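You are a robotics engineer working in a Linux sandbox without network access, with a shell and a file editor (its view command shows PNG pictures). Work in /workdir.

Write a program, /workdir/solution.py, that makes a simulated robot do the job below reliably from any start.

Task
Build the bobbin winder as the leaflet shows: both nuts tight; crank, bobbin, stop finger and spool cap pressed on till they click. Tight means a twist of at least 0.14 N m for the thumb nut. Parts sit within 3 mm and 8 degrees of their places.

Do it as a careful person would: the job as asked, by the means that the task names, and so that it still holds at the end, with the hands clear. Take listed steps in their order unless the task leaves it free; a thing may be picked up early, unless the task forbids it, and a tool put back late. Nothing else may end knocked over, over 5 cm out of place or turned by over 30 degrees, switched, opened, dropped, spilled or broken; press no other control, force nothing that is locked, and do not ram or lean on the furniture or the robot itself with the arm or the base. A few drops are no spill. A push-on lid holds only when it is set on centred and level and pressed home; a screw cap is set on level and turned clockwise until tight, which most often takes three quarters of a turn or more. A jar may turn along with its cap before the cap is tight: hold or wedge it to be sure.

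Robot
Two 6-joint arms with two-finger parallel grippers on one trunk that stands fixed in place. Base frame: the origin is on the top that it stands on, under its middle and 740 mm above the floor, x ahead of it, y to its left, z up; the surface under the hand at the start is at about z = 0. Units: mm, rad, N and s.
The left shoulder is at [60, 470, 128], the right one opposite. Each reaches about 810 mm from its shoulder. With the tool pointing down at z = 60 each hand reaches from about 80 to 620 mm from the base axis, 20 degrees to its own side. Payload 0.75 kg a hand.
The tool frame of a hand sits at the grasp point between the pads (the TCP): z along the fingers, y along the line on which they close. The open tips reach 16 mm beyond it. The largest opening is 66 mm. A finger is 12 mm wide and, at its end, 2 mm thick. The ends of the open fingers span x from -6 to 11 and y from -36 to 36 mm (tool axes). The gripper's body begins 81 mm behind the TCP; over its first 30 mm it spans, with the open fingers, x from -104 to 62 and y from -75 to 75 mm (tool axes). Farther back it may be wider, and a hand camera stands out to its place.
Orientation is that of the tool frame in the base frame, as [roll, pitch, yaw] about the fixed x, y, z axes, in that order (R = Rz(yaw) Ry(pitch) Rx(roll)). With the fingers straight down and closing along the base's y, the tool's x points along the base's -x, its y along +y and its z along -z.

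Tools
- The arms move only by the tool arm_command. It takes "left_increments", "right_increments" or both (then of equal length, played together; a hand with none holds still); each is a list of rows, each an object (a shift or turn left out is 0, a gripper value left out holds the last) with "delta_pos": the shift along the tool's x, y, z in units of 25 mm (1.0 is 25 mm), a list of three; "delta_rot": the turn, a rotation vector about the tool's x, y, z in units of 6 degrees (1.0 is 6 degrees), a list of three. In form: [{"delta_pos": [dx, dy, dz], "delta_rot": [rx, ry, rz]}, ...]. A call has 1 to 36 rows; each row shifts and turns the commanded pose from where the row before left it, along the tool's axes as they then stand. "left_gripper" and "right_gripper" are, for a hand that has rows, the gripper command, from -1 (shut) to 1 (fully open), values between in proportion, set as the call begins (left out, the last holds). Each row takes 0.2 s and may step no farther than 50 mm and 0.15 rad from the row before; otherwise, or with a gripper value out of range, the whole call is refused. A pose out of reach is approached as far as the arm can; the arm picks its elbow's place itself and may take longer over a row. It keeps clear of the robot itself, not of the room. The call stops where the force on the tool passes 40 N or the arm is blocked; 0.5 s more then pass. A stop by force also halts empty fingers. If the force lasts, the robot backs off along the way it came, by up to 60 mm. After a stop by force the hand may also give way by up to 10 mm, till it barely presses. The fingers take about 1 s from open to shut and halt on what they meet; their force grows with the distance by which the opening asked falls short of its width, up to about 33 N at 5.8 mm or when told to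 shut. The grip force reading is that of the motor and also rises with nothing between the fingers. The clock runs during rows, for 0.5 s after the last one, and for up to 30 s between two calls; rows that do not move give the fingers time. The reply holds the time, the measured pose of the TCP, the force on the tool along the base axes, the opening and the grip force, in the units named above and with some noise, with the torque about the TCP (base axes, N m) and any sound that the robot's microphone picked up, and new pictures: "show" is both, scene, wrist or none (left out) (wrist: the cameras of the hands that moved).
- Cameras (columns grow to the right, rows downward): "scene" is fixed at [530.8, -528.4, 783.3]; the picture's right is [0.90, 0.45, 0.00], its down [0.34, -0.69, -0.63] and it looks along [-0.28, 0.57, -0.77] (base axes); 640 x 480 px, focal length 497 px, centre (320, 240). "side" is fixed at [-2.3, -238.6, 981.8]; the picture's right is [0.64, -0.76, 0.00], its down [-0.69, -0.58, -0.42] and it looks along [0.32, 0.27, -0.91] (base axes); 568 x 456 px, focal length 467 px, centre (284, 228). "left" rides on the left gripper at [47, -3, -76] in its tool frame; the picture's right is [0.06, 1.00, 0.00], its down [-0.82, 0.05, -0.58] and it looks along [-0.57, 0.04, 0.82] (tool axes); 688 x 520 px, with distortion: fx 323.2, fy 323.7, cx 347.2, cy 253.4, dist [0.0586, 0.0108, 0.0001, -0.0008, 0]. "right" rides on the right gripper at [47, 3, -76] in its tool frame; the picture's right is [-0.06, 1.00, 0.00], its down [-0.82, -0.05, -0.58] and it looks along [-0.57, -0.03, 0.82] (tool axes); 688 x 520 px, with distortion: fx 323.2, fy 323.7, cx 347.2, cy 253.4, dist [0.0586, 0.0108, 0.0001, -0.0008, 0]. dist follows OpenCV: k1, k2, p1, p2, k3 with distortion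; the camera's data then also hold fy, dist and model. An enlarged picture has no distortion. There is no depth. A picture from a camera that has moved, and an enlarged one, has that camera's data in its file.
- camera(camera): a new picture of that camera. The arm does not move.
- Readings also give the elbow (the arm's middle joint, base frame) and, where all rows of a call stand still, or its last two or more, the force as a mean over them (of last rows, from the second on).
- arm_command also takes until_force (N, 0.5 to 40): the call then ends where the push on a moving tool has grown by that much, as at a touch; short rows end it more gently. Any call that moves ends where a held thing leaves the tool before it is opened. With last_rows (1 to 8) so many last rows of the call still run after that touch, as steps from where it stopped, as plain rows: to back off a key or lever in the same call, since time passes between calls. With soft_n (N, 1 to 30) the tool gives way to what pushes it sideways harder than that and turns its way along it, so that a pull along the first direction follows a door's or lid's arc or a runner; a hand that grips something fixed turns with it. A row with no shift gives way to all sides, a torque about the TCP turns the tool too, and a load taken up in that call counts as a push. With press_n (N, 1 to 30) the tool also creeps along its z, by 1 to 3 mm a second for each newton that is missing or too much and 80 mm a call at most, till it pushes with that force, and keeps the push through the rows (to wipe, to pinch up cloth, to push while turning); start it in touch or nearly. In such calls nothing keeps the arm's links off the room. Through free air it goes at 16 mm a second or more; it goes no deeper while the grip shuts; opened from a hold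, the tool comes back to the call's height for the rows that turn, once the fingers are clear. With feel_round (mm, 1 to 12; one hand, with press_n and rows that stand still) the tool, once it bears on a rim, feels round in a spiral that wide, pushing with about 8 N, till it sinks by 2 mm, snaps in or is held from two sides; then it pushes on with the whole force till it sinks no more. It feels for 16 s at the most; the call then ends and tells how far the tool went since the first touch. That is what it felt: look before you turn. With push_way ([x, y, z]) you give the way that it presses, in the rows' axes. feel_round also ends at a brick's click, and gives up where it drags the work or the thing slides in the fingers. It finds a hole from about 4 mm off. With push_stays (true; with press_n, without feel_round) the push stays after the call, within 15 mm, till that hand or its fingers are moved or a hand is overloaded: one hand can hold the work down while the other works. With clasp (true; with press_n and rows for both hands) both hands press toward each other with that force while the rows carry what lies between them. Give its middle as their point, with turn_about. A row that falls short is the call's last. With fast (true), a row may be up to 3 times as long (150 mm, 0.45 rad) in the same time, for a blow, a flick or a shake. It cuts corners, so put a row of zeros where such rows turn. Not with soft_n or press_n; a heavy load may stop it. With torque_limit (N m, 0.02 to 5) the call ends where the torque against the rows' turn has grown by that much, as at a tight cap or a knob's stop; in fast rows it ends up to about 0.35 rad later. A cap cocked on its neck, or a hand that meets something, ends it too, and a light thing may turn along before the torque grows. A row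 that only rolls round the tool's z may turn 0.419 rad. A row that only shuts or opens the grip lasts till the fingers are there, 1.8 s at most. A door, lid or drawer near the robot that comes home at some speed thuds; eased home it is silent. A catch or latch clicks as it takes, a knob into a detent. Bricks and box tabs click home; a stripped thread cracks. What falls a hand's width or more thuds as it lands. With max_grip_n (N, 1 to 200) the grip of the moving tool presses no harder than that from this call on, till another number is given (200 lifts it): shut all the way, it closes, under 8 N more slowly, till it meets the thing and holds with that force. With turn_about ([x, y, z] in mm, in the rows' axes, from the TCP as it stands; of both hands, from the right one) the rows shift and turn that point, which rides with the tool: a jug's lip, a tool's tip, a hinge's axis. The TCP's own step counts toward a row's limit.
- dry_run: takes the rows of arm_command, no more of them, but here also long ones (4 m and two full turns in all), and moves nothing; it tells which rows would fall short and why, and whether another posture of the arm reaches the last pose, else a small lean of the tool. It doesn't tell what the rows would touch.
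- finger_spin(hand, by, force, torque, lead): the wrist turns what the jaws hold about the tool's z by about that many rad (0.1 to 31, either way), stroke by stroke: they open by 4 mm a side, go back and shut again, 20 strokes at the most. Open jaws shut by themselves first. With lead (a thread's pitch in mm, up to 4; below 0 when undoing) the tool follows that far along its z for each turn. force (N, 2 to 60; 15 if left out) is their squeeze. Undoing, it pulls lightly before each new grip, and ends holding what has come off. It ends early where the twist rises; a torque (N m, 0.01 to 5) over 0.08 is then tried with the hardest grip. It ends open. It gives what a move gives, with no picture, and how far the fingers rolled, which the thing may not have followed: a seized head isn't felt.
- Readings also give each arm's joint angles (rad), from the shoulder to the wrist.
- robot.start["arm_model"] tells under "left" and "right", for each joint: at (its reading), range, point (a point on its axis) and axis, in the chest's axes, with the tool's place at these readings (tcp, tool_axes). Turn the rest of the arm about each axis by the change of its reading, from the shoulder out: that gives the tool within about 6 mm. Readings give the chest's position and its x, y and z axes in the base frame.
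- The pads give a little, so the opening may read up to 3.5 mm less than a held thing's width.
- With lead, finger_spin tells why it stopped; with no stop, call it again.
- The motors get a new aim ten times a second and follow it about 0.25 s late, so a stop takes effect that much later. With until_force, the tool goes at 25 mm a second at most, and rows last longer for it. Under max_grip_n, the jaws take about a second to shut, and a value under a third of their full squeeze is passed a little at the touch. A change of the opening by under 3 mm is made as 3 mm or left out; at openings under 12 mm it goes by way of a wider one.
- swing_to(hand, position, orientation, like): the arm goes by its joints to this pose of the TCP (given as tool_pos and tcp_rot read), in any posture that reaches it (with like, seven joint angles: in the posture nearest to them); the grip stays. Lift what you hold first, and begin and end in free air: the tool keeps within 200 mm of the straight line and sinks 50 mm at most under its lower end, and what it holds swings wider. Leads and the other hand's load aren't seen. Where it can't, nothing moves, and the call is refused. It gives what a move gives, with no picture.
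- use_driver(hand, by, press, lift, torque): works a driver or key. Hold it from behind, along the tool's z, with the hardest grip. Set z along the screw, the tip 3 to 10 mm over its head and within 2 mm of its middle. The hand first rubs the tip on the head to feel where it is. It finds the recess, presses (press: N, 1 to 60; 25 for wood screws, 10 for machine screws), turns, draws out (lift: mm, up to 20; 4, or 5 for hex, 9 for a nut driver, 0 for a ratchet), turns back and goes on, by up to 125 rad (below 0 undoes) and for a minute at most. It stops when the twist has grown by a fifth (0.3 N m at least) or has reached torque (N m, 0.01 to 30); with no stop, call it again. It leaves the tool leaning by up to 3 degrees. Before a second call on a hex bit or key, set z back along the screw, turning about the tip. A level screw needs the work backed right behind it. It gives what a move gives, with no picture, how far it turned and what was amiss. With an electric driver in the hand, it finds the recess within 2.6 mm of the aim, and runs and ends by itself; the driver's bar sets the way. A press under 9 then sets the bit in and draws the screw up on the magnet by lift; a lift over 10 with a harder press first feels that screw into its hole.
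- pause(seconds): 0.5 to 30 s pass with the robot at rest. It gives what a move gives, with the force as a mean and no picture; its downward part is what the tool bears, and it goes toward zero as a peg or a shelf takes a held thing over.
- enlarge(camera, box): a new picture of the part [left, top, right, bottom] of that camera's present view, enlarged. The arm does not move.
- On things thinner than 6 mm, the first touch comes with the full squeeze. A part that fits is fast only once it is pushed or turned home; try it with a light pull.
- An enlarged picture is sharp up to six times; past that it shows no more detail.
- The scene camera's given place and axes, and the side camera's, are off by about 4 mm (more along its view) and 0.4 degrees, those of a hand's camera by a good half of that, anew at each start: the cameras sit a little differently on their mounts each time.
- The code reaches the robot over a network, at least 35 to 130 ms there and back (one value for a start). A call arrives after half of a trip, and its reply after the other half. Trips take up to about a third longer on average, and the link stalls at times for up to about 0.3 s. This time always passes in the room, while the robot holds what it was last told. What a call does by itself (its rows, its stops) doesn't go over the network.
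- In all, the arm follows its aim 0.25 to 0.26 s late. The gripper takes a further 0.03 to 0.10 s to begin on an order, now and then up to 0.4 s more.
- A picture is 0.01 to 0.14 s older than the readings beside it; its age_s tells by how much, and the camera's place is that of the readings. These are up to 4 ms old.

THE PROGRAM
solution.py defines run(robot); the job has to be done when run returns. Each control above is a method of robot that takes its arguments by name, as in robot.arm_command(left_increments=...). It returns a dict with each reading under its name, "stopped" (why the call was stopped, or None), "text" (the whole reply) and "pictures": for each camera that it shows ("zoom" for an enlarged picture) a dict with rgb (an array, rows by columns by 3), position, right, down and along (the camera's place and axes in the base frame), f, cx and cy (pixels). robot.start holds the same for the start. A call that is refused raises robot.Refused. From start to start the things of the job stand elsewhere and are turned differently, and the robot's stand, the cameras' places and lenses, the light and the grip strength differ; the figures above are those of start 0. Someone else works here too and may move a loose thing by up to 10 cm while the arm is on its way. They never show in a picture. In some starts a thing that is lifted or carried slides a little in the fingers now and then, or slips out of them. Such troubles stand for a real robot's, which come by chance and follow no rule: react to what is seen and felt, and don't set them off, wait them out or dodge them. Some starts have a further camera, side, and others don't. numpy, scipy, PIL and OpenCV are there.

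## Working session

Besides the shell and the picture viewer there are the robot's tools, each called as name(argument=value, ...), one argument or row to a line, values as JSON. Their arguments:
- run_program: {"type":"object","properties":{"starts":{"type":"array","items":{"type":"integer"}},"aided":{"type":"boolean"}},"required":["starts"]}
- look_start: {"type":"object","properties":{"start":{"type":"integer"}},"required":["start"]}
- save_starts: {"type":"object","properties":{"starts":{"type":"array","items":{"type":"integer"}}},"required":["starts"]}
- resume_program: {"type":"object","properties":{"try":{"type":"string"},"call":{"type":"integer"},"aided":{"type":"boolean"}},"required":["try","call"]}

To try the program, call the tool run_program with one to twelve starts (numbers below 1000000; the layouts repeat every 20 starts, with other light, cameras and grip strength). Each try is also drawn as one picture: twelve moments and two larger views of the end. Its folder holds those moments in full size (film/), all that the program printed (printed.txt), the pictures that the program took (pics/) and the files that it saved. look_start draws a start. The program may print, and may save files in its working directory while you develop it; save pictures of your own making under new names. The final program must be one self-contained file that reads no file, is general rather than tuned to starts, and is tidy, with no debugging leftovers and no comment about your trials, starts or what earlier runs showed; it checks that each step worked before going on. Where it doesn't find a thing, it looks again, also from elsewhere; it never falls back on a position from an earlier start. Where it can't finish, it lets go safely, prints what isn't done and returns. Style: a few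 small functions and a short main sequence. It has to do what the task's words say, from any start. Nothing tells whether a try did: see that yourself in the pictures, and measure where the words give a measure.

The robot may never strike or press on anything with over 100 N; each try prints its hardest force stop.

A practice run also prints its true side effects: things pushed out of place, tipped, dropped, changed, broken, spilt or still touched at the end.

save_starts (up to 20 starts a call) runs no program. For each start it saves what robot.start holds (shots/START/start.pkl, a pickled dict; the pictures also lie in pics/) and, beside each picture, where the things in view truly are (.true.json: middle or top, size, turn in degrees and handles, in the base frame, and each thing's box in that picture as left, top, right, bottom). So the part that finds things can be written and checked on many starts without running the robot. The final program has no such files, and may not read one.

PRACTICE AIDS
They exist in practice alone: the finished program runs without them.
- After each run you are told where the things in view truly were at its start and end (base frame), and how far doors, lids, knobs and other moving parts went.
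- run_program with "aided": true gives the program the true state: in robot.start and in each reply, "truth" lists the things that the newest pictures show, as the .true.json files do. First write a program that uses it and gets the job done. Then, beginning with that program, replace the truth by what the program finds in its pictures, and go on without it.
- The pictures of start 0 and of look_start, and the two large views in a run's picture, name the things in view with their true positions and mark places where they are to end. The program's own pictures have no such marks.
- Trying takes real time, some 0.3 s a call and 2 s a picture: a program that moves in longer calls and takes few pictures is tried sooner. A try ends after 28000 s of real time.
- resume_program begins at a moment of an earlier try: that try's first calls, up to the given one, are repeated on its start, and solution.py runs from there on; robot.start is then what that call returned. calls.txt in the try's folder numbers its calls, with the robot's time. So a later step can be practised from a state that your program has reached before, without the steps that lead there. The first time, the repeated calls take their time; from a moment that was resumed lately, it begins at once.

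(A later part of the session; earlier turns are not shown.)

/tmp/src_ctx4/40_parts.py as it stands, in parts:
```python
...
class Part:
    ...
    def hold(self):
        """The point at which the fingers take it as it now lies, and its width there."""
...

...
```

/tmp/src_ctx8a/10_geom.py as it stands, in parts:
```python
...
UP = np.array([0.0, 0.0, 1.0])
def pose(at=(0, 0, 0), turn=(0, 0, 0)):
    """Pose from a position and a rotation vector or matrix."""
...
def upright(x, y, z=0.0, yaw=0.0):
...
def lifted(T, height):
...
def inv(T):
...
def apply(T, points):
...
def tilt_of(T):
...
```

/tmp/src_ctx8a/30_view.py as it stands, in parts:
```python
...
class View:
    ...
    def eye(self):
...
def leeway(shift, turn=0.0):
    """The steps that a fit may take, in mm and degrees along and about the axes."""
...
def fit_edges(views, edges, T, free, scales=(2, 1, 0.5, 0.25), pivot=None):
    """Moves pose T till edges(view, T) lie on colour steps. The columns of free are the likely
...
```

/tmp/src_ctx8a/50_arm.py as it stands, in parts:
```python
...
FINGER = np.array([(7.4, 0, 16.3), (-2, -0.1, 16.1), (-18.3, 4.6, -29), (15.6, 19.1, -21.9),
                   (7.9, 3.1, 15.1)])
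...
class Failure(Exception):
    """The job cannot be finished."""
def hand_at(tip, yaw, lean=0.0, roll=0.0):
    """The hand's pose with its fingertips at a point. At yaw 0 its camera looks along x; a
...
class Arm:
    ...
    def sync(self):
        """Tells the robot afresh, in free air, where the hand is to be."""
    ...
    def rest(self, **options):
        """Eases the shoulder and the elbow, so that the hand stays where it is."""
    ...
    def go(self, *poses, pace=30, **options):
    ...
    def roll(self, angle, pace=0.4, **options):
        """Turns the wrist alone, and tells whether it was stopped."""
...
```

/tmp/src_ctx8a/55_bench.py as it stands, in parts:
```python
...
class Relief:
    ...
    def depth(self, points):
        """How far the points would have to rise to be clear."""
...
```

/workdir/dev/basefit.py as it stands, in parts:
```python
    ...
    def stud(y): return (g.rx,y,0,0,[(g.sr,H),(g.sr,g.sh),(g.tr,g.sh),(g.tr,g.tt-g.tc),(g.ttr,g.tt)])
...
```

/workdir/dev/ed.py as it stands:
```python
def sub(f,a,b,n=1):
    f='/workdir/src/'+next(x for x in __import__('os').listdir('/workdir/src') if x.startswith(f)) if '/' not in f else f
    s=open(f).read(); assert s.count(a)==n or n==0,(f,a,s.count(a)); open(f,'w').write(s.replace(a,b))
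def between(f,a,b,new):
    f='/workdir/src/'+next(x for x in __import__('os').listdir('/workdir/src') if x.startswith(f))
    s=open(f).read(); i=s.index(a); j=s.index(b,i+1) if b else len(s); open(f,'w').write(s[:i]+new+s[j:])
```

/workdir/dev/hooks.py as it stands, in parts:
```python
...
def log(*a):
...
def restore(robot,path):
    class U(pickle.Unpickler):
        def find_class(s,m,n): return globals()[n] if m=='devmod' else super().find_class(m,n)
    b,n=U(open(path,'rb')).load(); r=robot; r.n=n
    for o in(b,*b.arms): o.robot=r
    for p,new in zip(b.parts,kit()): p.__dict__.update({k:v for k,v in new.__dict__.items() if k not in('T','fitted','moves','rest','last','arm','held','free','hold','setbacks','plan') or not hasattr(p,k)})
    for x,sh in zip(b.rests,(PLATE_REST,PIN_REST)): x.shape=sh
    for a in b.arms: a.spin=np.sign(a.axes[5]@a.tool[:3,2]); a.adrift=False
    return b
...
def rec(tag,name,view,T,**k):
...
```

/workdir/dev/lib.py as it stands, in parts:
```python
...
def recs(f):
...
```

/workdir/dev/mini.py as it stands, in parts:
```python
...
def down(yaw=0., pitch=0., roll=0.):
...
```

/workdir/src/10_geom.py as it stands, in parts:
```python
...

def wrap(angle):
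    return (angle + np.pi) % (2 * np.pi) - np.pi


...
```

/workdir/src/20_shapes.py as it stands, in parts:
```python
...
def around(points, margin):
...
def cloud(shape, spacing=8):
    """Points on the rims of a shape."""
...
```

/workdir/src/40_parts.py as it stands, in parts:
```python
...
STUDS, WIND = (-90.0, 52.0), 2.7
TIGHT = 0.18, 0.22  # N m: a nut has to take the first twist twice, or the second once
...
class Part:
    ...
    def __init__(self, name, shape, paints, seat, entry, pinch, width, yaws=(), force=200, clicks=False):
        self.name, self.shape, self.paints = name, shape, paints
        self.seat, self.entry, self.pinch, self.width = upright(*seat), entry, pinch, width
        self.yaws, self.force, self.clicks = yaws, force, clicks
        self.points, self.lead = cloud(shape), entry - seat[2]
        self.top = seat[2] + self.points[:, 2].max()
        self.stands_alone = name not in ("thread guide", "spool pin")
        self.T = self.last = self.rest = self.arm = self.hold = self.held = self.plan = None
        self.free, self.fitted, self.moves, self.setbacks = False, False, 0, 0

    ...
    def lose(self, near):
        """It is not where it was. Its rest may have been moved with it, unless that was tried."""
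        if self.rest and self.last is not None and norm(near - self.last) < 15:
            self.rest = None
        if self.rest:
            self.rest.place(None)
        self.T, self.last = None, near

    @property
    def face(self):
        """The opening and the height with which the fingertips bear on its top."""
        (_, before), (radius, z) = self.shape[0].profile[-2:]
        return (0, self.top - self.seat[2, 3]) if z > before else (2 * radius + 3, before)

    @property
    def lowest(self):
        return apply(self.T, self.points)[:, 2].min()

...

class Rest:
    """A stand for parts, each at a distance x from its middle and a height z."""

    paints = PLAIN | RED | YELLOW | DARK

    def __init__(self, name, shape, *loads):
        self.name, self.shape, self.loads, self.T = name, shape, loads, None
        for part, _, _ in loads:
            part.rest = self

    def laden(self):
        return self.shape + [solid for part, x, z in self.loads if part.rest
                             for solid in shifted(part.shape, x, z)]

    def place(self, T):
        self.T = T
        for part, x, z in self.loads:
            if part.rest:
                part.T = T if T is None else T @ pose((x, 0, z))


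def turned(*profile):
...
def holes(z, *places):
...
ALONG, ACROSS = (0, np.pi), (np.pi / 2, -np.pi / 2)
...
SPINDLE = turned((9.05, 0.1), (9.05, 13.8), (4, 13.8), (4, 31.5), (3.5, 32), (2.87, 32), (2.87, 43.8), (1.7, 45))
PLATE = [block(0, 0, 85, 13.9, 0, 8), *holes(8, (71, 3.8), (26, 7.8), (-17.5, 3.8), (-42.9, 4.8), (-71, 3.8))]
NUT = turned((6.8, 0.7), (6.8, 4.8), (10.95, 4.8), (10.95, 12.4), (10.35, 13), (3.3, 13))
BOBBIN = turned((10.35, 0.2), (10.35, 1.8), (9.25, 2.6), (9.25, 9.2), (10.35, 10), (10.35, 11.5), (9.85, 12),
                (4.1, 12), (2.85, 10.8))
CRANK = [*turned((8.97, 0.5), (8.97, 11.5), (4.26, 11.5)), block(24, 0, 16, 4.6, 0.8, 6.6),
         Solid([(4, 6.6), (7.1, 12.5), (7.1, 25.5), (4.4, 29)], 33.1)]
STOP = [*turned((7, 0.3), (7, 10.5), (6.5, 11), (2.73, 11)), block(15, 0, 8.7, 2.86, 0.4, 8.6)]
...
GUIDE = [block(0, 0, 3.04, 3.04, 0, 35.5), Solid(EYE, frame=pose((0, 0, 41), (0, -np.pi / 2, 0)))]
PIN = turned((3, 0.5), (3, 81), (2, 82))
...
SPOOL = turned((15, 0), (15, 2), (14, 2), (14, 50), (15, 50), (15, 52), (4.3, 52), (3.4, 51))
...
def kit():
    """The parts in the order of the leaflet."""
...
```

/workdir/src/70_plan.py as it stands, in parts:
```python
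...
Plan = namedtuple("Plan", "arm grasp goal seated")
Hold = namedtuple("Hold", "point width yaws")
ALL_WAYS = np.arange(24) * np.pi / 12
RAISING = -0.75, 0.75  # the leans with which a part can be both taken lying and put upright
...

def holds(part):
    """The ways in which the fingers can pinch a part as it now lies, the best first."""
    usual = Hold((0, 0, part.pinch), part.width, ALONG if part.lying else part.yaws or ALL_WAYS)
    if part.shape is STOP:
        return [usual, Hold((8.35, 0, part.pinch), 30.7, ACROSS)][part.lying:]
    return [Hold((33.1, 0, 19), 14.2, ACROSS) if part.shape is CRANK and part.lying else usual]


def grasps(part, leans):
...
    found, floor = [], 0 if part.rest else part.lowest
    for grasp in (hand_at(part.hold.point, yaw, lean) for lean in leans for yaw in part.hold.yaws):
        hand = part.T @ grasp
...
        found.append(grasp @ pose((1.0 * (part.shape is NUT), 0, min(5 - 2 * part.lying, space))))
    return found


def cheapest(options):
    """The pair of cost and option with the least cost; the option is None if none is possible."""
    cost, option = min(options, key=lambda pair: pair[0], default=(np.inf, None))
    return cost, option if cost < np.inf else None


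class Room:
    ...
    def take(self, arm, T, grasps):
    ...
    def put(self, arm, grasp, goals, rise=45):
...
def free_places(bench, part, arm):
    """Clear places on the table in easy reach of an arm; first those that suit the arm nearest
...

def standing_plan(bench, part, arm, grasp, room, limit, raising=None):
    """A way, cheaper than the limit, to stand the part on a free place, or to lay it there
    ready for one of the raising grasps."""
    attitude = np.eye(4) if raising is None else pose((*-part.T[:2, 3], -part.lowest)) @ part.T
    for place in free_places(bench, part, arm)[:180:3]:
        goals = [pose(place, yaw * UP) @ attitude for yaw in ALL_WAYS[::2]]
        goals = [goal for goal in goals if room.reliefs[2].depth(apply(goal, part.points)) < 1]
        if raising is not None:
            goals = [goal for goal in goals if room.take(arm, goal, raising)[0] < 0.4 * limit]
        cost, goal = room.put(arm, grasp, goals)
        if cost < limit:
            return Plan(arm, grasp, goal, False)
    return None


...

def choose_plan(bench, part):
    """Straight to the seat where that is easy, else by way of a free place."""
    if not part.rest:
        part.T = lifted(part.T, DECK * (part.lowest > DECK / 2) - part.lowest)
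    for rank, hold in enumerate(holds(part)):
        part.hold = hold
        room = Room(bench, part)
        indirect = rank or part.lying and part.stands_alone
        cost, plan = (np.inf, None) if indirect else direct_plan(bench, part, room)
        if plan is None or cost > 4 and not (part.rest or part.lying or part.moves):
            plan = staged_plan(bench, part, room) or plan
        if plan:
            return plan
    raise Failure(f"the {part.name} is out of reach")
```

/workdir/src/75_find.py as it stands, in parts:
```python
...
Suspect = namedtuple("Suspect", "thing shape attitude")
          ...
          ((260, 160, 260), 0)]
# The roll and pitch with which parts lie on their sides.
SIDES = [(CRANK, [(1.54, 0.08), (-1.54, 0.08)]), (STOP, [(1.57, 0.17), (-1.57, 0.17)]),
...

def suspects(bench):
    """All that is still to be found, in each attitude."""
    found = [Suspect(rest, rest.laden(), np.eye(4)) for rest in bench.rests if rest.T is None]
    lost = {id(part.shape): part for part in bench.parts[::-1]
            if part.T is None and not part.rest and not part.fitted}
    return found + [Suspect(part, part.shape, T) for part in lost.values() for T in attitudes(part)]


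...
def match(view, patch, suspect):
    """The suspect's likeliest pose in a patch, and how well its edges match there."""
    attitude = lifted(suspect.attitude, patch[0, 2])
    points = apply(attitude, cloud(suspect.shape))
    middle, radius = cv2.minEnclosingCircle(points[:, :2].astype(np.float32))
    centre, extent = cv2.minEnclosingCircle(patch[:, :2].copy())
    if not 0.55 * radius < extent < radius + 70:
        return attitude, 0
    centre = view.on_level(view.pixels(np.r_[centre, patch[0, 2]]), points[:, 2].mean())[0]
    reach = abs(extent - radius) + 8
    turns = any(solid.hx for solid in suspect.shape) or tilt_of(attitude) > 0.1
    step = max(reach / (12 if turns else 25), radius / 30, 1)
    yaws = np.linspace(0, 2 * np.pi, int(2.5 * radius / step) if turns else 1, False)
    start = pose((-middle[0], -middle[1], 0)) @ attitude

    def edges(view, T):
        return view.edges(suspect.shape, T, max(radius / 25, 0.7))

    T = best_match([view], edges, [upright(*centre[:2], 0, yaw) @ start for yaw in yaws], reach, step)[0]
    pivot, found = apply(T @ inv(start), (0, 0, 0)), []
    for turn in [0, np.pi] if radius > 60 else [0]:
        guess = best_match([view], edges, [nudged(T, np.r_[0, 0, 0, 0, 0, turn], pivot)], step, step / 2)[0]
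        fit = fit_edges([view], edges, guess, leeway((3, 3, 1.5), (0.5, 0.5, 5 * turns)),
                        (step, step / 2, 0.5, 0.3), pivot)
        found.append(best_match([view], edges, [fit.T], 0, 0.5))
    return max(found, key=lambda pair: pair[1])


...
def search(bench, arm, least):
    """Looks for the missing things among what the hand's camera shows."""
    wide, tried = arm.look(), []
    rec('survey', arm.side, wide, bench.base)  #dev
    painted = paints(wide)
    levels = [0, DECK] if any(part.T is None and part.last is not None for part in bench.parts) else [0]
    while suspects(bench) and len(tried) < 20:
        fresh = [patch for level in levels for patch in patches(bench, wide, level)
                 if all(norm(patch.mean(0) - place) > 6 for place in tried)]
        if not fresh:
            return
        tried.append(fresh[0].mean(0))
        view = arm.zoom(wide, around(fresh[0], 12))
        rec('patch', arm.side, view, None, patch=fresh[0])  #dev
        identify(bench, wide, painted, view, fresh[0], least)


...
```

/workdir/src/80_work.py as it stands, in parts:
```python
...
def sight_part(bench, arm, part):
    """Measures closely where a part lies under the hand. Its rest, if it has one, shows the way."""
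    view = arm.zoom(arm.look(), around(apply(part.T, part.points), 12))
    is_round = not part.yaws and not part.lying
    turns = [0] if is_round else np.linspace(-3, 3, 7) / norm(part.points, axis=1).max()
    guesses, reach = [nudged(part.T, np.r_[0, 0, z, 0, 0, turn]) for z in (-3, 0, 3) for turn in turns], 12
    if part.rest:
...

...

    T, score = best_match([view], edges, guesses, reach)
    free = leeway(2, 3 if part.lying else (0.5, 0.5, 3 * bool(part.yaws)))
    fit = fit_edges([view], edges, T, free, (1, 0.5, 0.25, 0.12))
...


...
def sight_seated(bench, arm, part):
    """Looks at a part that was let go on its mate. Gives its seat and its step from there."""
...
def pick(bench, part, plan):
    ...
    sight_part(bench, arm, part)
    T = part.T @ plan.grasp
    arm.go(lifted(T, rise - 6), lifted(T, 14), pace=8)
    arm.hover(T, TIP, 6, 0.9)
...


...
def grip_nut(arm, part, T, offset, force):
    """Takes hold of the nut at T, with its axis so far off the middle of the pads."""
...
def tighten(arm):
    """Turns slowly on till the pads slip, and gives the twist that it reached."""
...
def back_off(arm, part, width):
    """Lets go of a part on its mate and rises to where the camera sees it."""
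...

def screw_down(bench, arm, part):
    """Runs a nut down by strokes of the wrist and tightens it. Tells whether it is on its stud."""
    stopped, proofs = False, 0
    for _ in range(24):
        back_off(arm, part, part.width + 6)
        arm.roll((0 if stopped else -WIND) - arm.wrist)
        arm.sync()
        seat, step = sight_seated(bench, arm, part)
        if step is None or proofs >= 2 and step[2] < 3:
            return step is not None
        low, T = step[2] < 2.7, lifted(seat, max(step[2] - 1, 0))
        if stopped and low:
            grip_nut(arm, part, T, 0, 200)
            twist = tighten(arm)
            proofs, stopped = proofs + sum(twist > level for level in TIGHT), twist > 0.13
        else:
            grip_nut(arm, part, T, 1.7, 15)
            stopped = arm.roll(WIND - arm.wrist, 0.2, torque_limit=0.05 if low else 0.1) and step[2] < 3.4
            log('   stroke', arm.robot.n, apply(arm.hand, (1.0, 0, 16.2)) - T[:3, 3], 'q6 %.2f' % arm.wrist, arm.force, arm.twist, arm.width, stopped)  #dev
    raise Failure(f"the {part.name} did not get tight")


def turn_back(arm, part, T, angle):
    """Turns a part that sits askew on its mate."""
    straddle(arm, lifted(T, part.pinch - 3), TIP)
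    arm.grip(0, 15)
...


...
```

View /tmp/m.png

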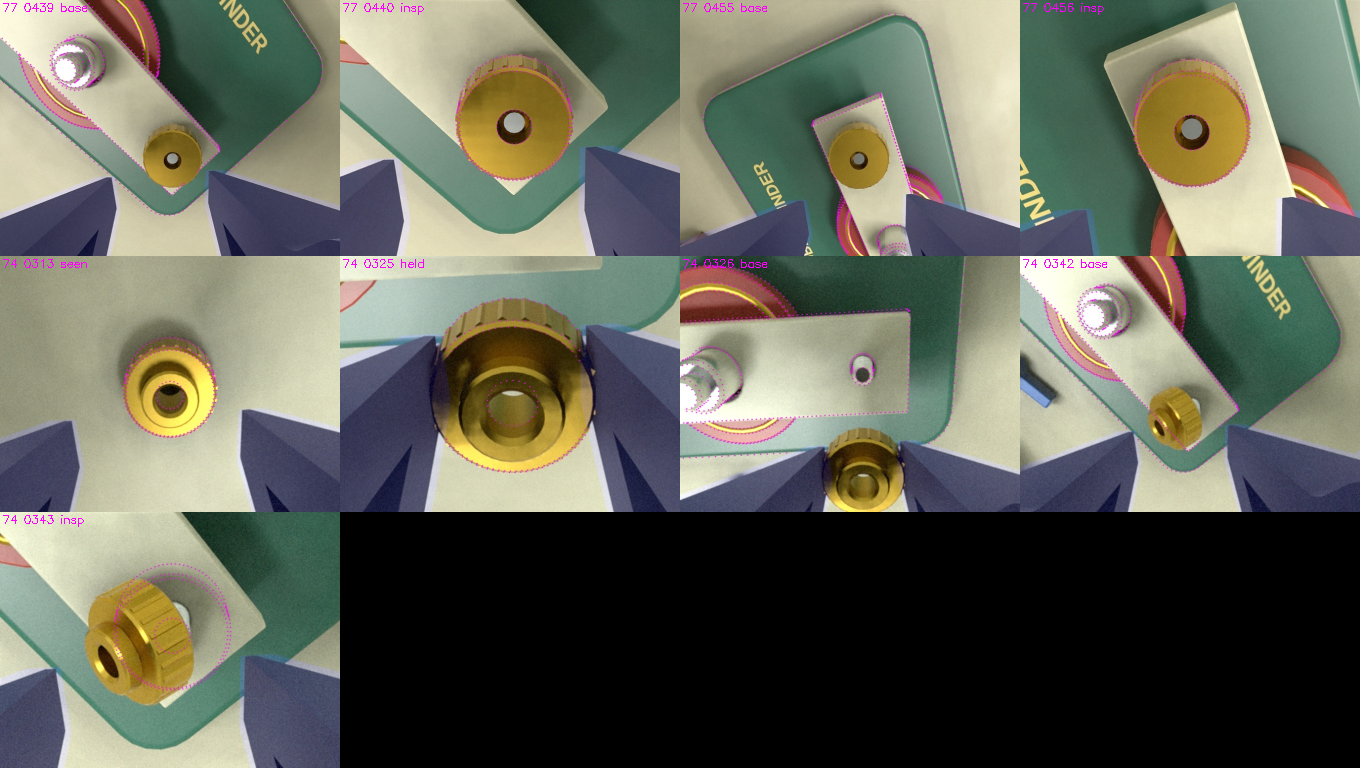

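```bash
cd /workdir; export OMP_NUM_THREADS=1; cp -r src /tmp/src_ctx8b; cat > /tmp/e6.py <<'EOF'
exec(open('dev/ed.py').read())
between('80','def screw_down','def turn_back','''def screw_down(bench, arm, part):
    """Runs a nut down by strokes of the wrist and tightens it. Tells whether it is on its stud."""
    stalls, proofs = 0, 0
    for _ in range(24):
        back_off(arm, part, part.width + 6)
        arm.roll((0 if stalls else -WIND) - arm.wrist)
        arm.sync()
        seat, step = sight_seated(bench, arm, part)
        if step is None or proofs >= 2:
            return step is not None
        height, T = step[2], lifted(seat, max(step[2] - 1, 0))
        if stalls and height < min(2 + 0.8 * stalls, 4.4):
            grip_nut(arm, part, T, 0, 200)
            twist = tighten(arm)
            proofs += sum(twist > level for level in TIGHT)
            stalls *= twist > 0.13
        else:
            grip_nut(arm, part, T, 1.7, 15)
            stopped = arm.roll(WIND - arm.wrist, 0.2, torque_limit=0.05 if height < 2.7 else 0.1)
            stalls = stalls + 1 if stopped and height < 4.4 else 0
            log('   stroke', arm.robot.n, apply(arm.hand, (1.0, 0, 16.2)) - T[:3, 3], 'q6 %.2f' % arm.wrist, arm.force, arm.twist, arm.width, stopped)  #dev
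    raise Failure(f"the {part.name} did not get tight")


''')
# parts
sub('40','self.points, self.lead = cloud(shape), entry','self.points, self.lead = cloud(shape, 4), entry')
sub('40','self.free, self.fitted, self.moves, self.setbacks = False, False, 0, 0','self.touched = self.free = self.fitted = False\n        self.moves = self.setbacks = 0')
between('40','    @property\n    def lowest','class Rest','''    def lowest(self, T):
        return apply(T, self.points)[:, 2].min()

    def grounded(self, T):
        """T, shifted so that the part rests on the table at the origin."""
        return pose((*-T[:2, 3], -self.lowest(T))) @ T

    @property
    def lying(self):
        return int(tilt_of(self.T) > 0.8)


''')
sub('10','def wrap','''def askew(T):
    """Whether a pose is neither upright nor upside down."""
    return abs(T[2, 2]) < 0.985


def wrap''')
sub('40',"NUT = turned((6.8, 0.7), (6.8, 4.8), (10.95, 4.8), (10.95, 12.4), (10.35, 13), (3.3, 13))","NUT = turned((6.8, 0.7), (6.8, 4.8), (10.95, 4.8), (10.95, 12.4), (10.35, 13), (3.3, 13)) + holes(0.7, (0, 3.7))")
# finding
between('75','# The roll and pitch','def suspects','''# The roll and pitch with which fallen parts come to rest, besides upright.
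SIDE, HEAD, LEANING = (0, 1.57), (3.14, 0), (0, 0.42)
FALLEN = [(CRANK, [(1.54, 0.08), (-1.54, 0.08)]), (STOP, [(1.57, 0.17), (-1.57, 0.17), HEAD]),
          (PLATE, [(0.42, 0), (-0.42, 0)]), (SPINDLE, [SIDE, (0, 1.77)]), (NUT, [SIDE, HEAD, LEANING]),
          (BOBBIN, [SIDE, LEANING]), *((shape, [SIDE]) for shape in (GUIDE, PIN, SPOOL))]


def attitudes(part):
    """The ways in which a part may rest. Untouched parts but for the crank stand upright."""
    turns = [(0, 0)]
    if part.touched or part.shape is CRANK:
        turns += next((turns for shape, turns in FALLEN if shape is part.shape), [LEANING])
    return [part.grounded(pose(turn=Rotation.from_euler("xy", turn).as_matrix())) for turn in turns]


''')
sub('75','or tilt_of(attitude) > 0.1','or askew(attitude)')
sub('75','''        fit = fit_edges([view], edges, guess, leeway((3, 3, 1.5), (0.5, 0.5, 5 * turns)),
                        (step, step / 2, 0.5, 0.3), pivot)
''','''        fit = fit_edges([view], edges, guess, free, (step, step / 2, 0.5, 0.3), pivot)
''')
sub('75','''    pivot, found = apply(T @ inv(start), (0, 0, 0)), []
''','''    pivot, found = apply(T @ inv(start), (0, 0, patch[0, 2])), []
    free = leeway(3, 6) if 0.2 < tilt_of(T) < 0.8 else leeway((3, 3, 1.5), (0.5, 0.5, 5 * turns))
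''')
sub('75','any(part.T is None and part.last is not None for part','any(part.touched and part.T is None and not part.fitted for part')
# planning
between('70','def holds','def cheapest','''def holds(part):
    """The ways in which the fingers can pinch a part as it now lies, the best first."""
    yaws = part.yaws or ALL_WAYS
    if askew(part.T) and (part.lying or not part.yaws):
        yaws = np.add(ALONG, np.arctan2(part.T[2, 1], part.T[2, 0]))
    usual = Hold((0, 0, part.pinch), part.width, yaws)
    if part.shape is STOP:
        return [usual, Hold((8.35, 0, part.pinch), 30.7, ACROSS)][part.lying:]
    return [Hold((33.1, 0, 19), 14.2, ACROSS) if part.shape is CRANK and part.lying else usual]


def grasps(part, leans):
    """Grasps that lean so far from the part's axis, none deeper than what it lies on allows."""
    found, floor = [], 0 if part.rest else part.lowest(part.T)
    for grasp in (hand_at(part.hold.point, yaw, lean) for lean in leans for yaw in part.hold.yaws):
        hand = part.T @ grasp
        space = (apply(hand, FINGER[:2])[:, 2].min() - floor - 0.3) / max(-hand[2, 2], 0.3)
        found.append(grasp @ pose((1.0 * (part.shape is NUT), 0, min(5 - 2 * part.lying, space))))
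    return found


''')
between('70','def standing_plan','def choose_plan','''def standing_plan(bench, part, arm, grasp, room, limit, attitude=np.eye(4), then=None):
    """A way, cheaper than the limit, to put the part on a free place in this attitude, and if
    asked so that one of these grasps can take it then."""
    for place in free_places(bench, part, arm)[:180:3]:
        goals = [pose(place, yaw * UP) @ part.grounded(attitude) for yaw in ALL_WAYS[::2]]
        goals = [goal for goal in goals if room.reliefs[2].depth(apply(goal, part.points)) < 1]
        if then:
            goals = [goal for goal in goals if room.take(arm, goal, then)[0] < 0.4 * limit]
        cost, goal = room.put(arm, grasp, goals)
        if cost < limit:
            return Plan(arm, grasp, goal, False)
    return None


def next_stage(part, grasp):
    """The attitude in which a grasp leaves the part, and the grasps that it is then ready for."""
    if abs(grasp[2, 2] + 1) < 0.35:
        return np.eye(4), None
    if askew(part.T):
        return part.T, grasps(part, RAISING)
    sides = [part.T @ pose(turn=turn * grasp[:3, 1]) for turn in ACROSS]
    return min(sides, key=lambda T: (T @ grasp)[2, 2]), None


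def staged_plan(bench, part, room):
    """A way to stand the part on a better place, to lay it down ready for raising, or to turn it
    from its head onto its side."""
    if not part.lying:
        groups = [{-lean, lean} for lean in (0, 0.08, 0.15, 0.3, 0.45, 0.6, 0.75)]
    elif askew(part.T):
        groups = [RAISING] * part.stands_alone + [(-1.57, 1.57), (-1.25, 1.25, -1.9, 1.9)]
    else:
        groups = [np.add(RAISING, np.pi)]
    for limit, leans, arm in product((2.5, 6), groups, bench.arms):
        cost, grasp = room.take(arm, part.T, grasps(part, leans))
        plan = cost < limit and standing_plan(bench, part, arm, grasp, room, limit, *next_stage(part, grasp))
        if plan:
            return plan
    return None


''')
sub('70','''        part.T = lifted(part.T, DECK * (part.lowest > DECK / 2) - part.lowest)
''','''        lowest = part.lowest(part.T)
        part.T = lifted(part.T, DECK * (lowest > DECK / 2) - lowest)
''')
sub('70','if abs(grasp[2, 2] + 1) < 0.35:','if grasp[2, 2] < -0.65:')
sub('80','''    is_round = not part.yaws and not part.lying
    turns = [0] if is_round else np.linspace(-3, 3, 7) / norm(part.points, axis=1).max()
''','''    turns = np.linspace(-3, 3, 7) / norm(part.points, axis=1).max() if part.yaws or askew(part.T) else [0]
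''')
sub('80','leeway(2, 3 if part.lying else','leeway(2, 3 if askew(part.T) else')
sub('80','''    T = part.T @ plan.grasp
    arm.go(lifted(T, rise - 6)''','''    T, part.touched = part.T @ plan.grasp, True
    arm.go(lifted(T, rise - 6)''')
EOF
python3 /tmp/e6.py; sed -i "s/'hold','setbacks','plan')/'hold','setbacks','plan','touched')/" dev/hooks.py
cat > /tmp/t7.py <<'EOF'
exec(open('dev/lib.py').read())
# all attitudes of a part against its recorded close views
for d,name,k in[('040_start74','thumb nut',5),('039_start80','thumb nut',5),('039_start86','stop finger',9),('040_start65','thumb nut',5),('040_start63','stop finger',9),('040_start64','stop finger',9),('039_start82','thumb nut',5)]:
    p=kit()[k]; p.touched=True; last=None; prev=None
    for tag,n,v,T,kk in recs(f'runs/{d}/rec.pkl'):
        if tag=='patch': last=v,kk['patch']
        if tag=='seen' and n==name:
            c=apply(T,p.points).mean(0)
            if last and norm(last[1].mean(0)[:2]-c[:2])<25 and last is not prev:
                prev=last; pt=last[1] if last[1].shape[1]==3 else np.c_[last[1],0*last[1][:,0]].astype(np.float32)
                print(d,name,'patch',[round(match(last[0],pt,Suspect(p,p.shape,A))[1],2) for A in attitudes(p)])
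            pt=(around(apply(T,p.points),0)*(1,1,0)).astype(np.float32)
            print(d,name,'close',[round(float(match(v,pt,Suspect(p,p.shape,A))[1]),2) for A in attitudes(p)],flush=True)
EOF
time python3 -W ignore /tmp/t7.py | sed 's/np.float64//g'
```

```text
040_start74 thumb nut close [0.02, 0.04, 0.0, 0.02]
040_start74 thumb nut patch [(0.75), (0.31), (0.41), (0.65)]
040_start74 thumb nut close [0.72, 0.18, 0.4, 0.65]
040_start74 thumb nut patch [(0.65), (0.29), (0.72), (0.6)]
040_start74 thumb nut close [0.7, 0.21, 0.66, 0.62]
039_start80 thumb nut close [0.75, 0.26, 0.38, 0.61]
039_start80 thumb nut patch [(0.68), (0.15), (0.65), (0.54)]
039_start80 thumb nut close [0.69, 0.2, 0.62, 0.63]
039_start86 stop finger close [0.79, 0.48, 0.43, 0.75]
039_start86 stop finger patch [(0.77), (0.41), (0.42), (0.77)]
039_start86 stop finger close [0.71, 0.43, 0.4, 0.66]
040_start65 thumb nut close [0.01, 0.02, 0.01, 0.01]
040_start65 thumb nut patch [(0.78), (0.34), (0.4), (0.76)]
040_start65 thumb nut close [0.74, 0.26, 0.36, 0.63]
040_start65 thumb nut close [0.79, 0.26, 0.4, 0.61]
040_start63 stop finger close [0.84, 0.42, 0.33, 0.82]
040_start64 stop finger close [0.78, 0.53, 0.4, 0.73]
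039_start82 thumb nut close [0.8, 0.18, 0.37, 0.74]
039_start82 thumb nut patch [(0.76), (0.23), (0.41), (0.61)]
039_start82 thumb nut close [0.77, 0.25, 0.36, 0.65]
real	0m25.904s
user	0m24.532s
sys	0m1.445s
```

```bash
cd /workdir && ls && wc -l src/* && cat src/40_parts* && cat /tmp/t7.py
```

```text
dev
pics
runs
shots
solution.py
src
start0
   11 src/00_head.py
   64 src/10_geom.py
  126 src/20_shapes.py
  154 src/30_view.py
  140 src/40_parts.py
  320 src/50_arm.py
   98 src/55_bench.py
  128 src/60_calib.py
  160 src/70_plan.py
  203 src/75_find.py
  456 src/80_work.py
 1860 total

# ------------------------------------------------------------------ the kit, in the base's frame

PLAIN, RED, YELLOW, BLUE, DARK = 1, 2, 4, 8, 16
ROW, DECK = -14.0, 16.0  # of the row of shafts, and the height of the base's top
STUDS, WIND = (-90.0, 52.0), 2.7
TIGHT = 0.18, 0.22  # N m: a nut has to take the first twist twice, or the second once
WHEEL_Y, IDLER_Y, SPINDLE_Y = -45.0, -1.5, 23.9
POST, SOCKET, BOSS = (22.0, 23.9), (32.0, 62.1), (18.0, 95.1)


def peg(y, collar, collar_top, radius, top):
    return Solid([(collar, 16), (collar, collar_top), (radius, collar_top), (radius, top - 1.5),
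                  (radius - 1, top)], ROW, y)


BASE = [Solid([(12.3, 0), (14.3, 2), (14.3, 13.9), (12.2, 16)], 0, 0, 37.6, 110.6),
        *(peg(y, 7, 34.4, 3, 53) for y in STUDS),
        peg(WHEEL_Y, 5.7, 18, 3, 34), peg(IDLER_Y, 5.7, 18, 3, 43), peg(SPINDLE_Y, 4.7, 18, 2, 32),
        Solid([(5, 16), (5, 50), (2.5, 50), (2.5, 57), (1.5, 58)], *POST),
        block(*SOCKET, 7.3, 7.3, 16, 30), block(*SOCKET, 3.45, 3.45, 29.99, 30),
        Solid([(11, 16), (11, 30), (3.25, 30)], *BOSS)]


class Part:
    """A part of the kit. Its frame is at the foot of its hole. It ends at seat, and first meets
    its mate at the height entry. The fingers pinch it at that height, where it is that wide,
    with one of the yaws (any, if it is round). T is where it lies, if that is known; arm is the
    arm that works on it, and held its pose in that hand since it was taken up."""

    def __init__(self, name, shape, paints, seat, entry, pinch, width, yaws=(), force=200, clicks=False):
        self.name, self.shape, self.paints = name, shape, paints
        self.seat, self.entry, self.pinch, self.width = upright(*seat), entry, pinch, width
        self.yaws, self.force, self.clicks = yaws, force, clicks
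        self.points, self.lead = cloud(shape, 4), entry - seat[2]
        self.top = seat[2] + self.points[:, 2].max()
        self.stands_alone = name not in ("thread guide", "spool pin")
        self.T = self.last = self.rest = self.arm = self.hold = self.held = self.plan = None
        self.touched = self.free = self.fitted = False
        self.moves = self.setbacks = 0

    def place(self, T):
        self.T = T

    def lose(self, near):
        """It is not where it was. Its rest may have been moved with it, unless that was tried."""
        if self.rest and self.last is not None and norm(near - self.last) < 15:
            self.rest = None
        if self.rest:
            self.rest.place(None)
        self.T, self.last = None, near

    @property
    def face(self):
        """The opening and the height with which the fingertips bear on its top."""
        (_, before), (radius, z) = self.shape[0].profile[-2:]
        return (0, self.top - self.seat[2, 3]) if z > before else (2 * radius + 3, before)

    def lowest(self, T):
        return apply(T, self.points)[:, 2].min()

    def grounded(self, T):
        """T, shifted so that the part rests on the table at the origin."""
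        return pose((*-T[:2, 3], -self.lowest(T))) @ T

    @property
    def lying(self):
        return int(tilt_of(self.T) > 0.8)


class Rest:
    """A stand for parts, each at a distance x from its middle and a height z."""

    paints = PLAIN | RED | YELLOW | DARK

    def __init__(self, name, shape, *loads):
        self.name, self.shape, self.loads, self.T = name, shape, loads, None
        for part, _, _ in loads:
            part.rest = self

    def laden(self):
        return self.shape + [solid for part, x, z in self.loads if part.rest
                             for solid in shifted(part.shape, x, z)]

    def place(self, T):
        self.T = T
        for part, x, z in self.loads:
            if part.rest:
                part.T = T if T is None else T @ pose((x, 0, z))


def turned(*profile):
    return [Solid(profile)]


def holes(z, *places):
    return [Solid([(radius, z - 0.01), (radius, z)], x) for x, radius in places]


ALONG, ACROSS = (0, np.pi), (np.pi / 2, -np.pi / 2)
WHEEL = turned((27, 0), (27, 11.4), (26.5, 11.9), (7, 11.9), (7, 39), (6, 40), (4, 40), (4, 47), (3, 48))
WHEEL += holes(11.95, (0, 21), (0, 23))
HUB = turned((14.6, 0.1), (14.6, 1.6), (14.1, 2.1), (11, 2.1), (11, 12.5), (10, 14), (3.28, 14))
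TYRE = turned((15.9, 0.2), (15.9, 8.4), (15.3, 9), (12, 9), (11, 8))
SPINDLE = turned((9.05, 0.1), (9.05, 13.8), (4, 13.8), (4, 31.5), (3.5, 32), (2.87, 32), (2.87, 43.8), (1.7, 45))
PLATE = [block(0, 0, 85, 13.9, 0, 8), *holes(8, (71, 3.8), (26, 7.8), (-17.5, 3.8), (-42.9, 4.8), (-71, 3.8))]
NUT = turned((6.8, 0.7), (6.8, 4.8), (10.95, 4.8), (10.95, 12.4), (10.35, 13), (3.3, 13)) + holes(0.7, (0, 3.7))
BOBBIN = turned((10.35, 0.2), (10.35, 1.8), (9.25, 2.6), (9.25, 9.2), (10.35, 10), (10.35, 11.5), (9.85, 12),
                (4.1, 12), (2.85, 10.8))
CRANK = [*turned((8.97, 0.5), (8.97, 11.5), (4.26, 11.5)), block(24, 0, 16, 4.6, 0.8, 6.6),
         Solid([(4, 6.6), (7.1, 12.5), (7.1, 25.5), (4.4, 29)], 33.1)]
STOP = [*turned((7, 0.3), (7, 10.5), (6.5, 11), (2.73, 11)), block(15, 0, 8.7, 2.86, 0.4, 8.6)]
EYE = [(5.3 + 1.1 * np.sin(angle), -1.1 * np.cos(angle)) for angle in np.arange(12) * np.pi / 6]
GUIDE = [block(0, 0, 3.04, 3.04, 0, 35.5), Solid(EYE, frame=pose((0, 0, 41), (0, -np.pi / 2, 0)))]
PIN = turned((3, 0.5), (3, 81), (2, 82))
FELT = turned((17, 0), (17, 4), (3.6, 4))
SPOOL = turned((15, 0), (15, 2), (14, 2), (14, 50), (15, 50), (15, 52), (4.3, 52), (3.4, 51))
CAP = turned((16, 0.4), (16, 2.5), (9.6, 2.5), (9.6, 11.5), (9.1, 12), (3.25, 12))
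PIN_REST = [block(0, 0, 75.3, 22, 0, 8), block(0, 0, 7.7, 7.7, 8, 22), Solid([(9, 8), (9, 22)], 52.3),
            Solid([(7, 8), (7, 18), (2.55, 18), (2.55, 26.5)], -52.3)]
PLATE_REST = [block(-55, 0, 6, 25, 0, 12), block(55, 0, 6, 25, 0, 12), block(0, 0, 49, 6, 0, 4)]


def kit():
    """The parts in the order of the leaflet."""
    right = -np.pi / 2
    return [Part("drive wheel", WHEEL, RED | PLAIN | YELLOW, (ROW, WHEEL_Y, 18), 34, 27, 14),
            Part("idler hub", HUB, YELLOW, (ROW, IDLER_Y, 18), 43, 12, 22),
            Part("rubber tyre", TYRE, DARK | PLAIN, (ROW, IDLER_Y, 20.6), 32, 7.5, 32, force=4),
            Part("spindle", SPINDLE, PLAIN, (ROW, SPINDLE_Y, 18), 32, 8, 18),
            Part("bridge plate", PLATE, PLAIN, (ROW, -19, 34.4, right), 58, 4, 28, ALONG),
            *(Part("thumb nut", NUT, YELLOW, (ROW, y, 42.4), 53, 10, 22) for y in STUDS),
            Part("bobbin", BOBBIN, PLAIN | DARK, (ROW, SPINDLE_Y, 50), 63, 5.5, 21, clicks=True),
            Part("crank", CRANK, DARK | PLAIN | RED | YELLOW, (ROW, WHEEL_Y, 58, right), 66, 7, 18, ALONG, clicks=True),
            Part("stop finger", STOP, BLUE, (*POST, 50, np.pi), 58, 7, 14, ALONG, clicks=True),
            Part("thread guide", GUIDE, YELLOW | PLAIN, (*SOCKET, 16, right), 30, 27, 6, ACROSS),
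            Part("spool pin", PIN, PLAIN, (*BOSS, 16), 30, 55, 6),
            Part("felt pad", FELT, RED, (*BOSS, 30), 98, 2, 34, force=4),
            Part("thread spool", SPOOL, BLUE | PLAIN | DARK, (*BOSS, 34), 98, 41, 30),
            Part("spool cap", CAP, YELLOW, (*BOSS, 87), 98, 10, 19.2, clicks=True)]
exec(open('dev/lib.py').read())
# all attitudes of a part against its recorded close views
for d,name,k in[('040_start74','thumb nut',5),('039_start80','thumb nut',5),('039_start86','stop finger',9),('040_start65','thumb nut',5),('040_start63','stop finger',9),('040_start64','stop finger',9),('039_start82','thumb nut',5)]:
    p=kit()[k]; p.touched=True; last=None; prev=None
    for tag,n,v,T,kk in recs(f'runs/{d}/rec.pkl'):
        if tag=='patch': last=v,kk['patch']
        if tag=='seen' and n==name:
            c=apply(T,p.points).mean(0)
            if last and norm(last[1].mean(0)[:2]-c[:2])<25 and last is not prev:
                prev=last; pt=last[1] if last[1].shape[1]==3 else np.c_[last[1],0*last[1][:,0]].astype(np.float32)
                print(d,name,'patch',[round(match(last[0],pt,Suspect(p,p.shape,A))[1],2) for A in attitudes(p)])
            pt=(around(apply(T,p.points),0)*(1,1,0)).astype(np.float32)
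            print(d,name,'close',[round(float(match(v,pt,Suspect(p,p.shape,A))[1]),2) for A in attitudes(p)],flush=True)
```

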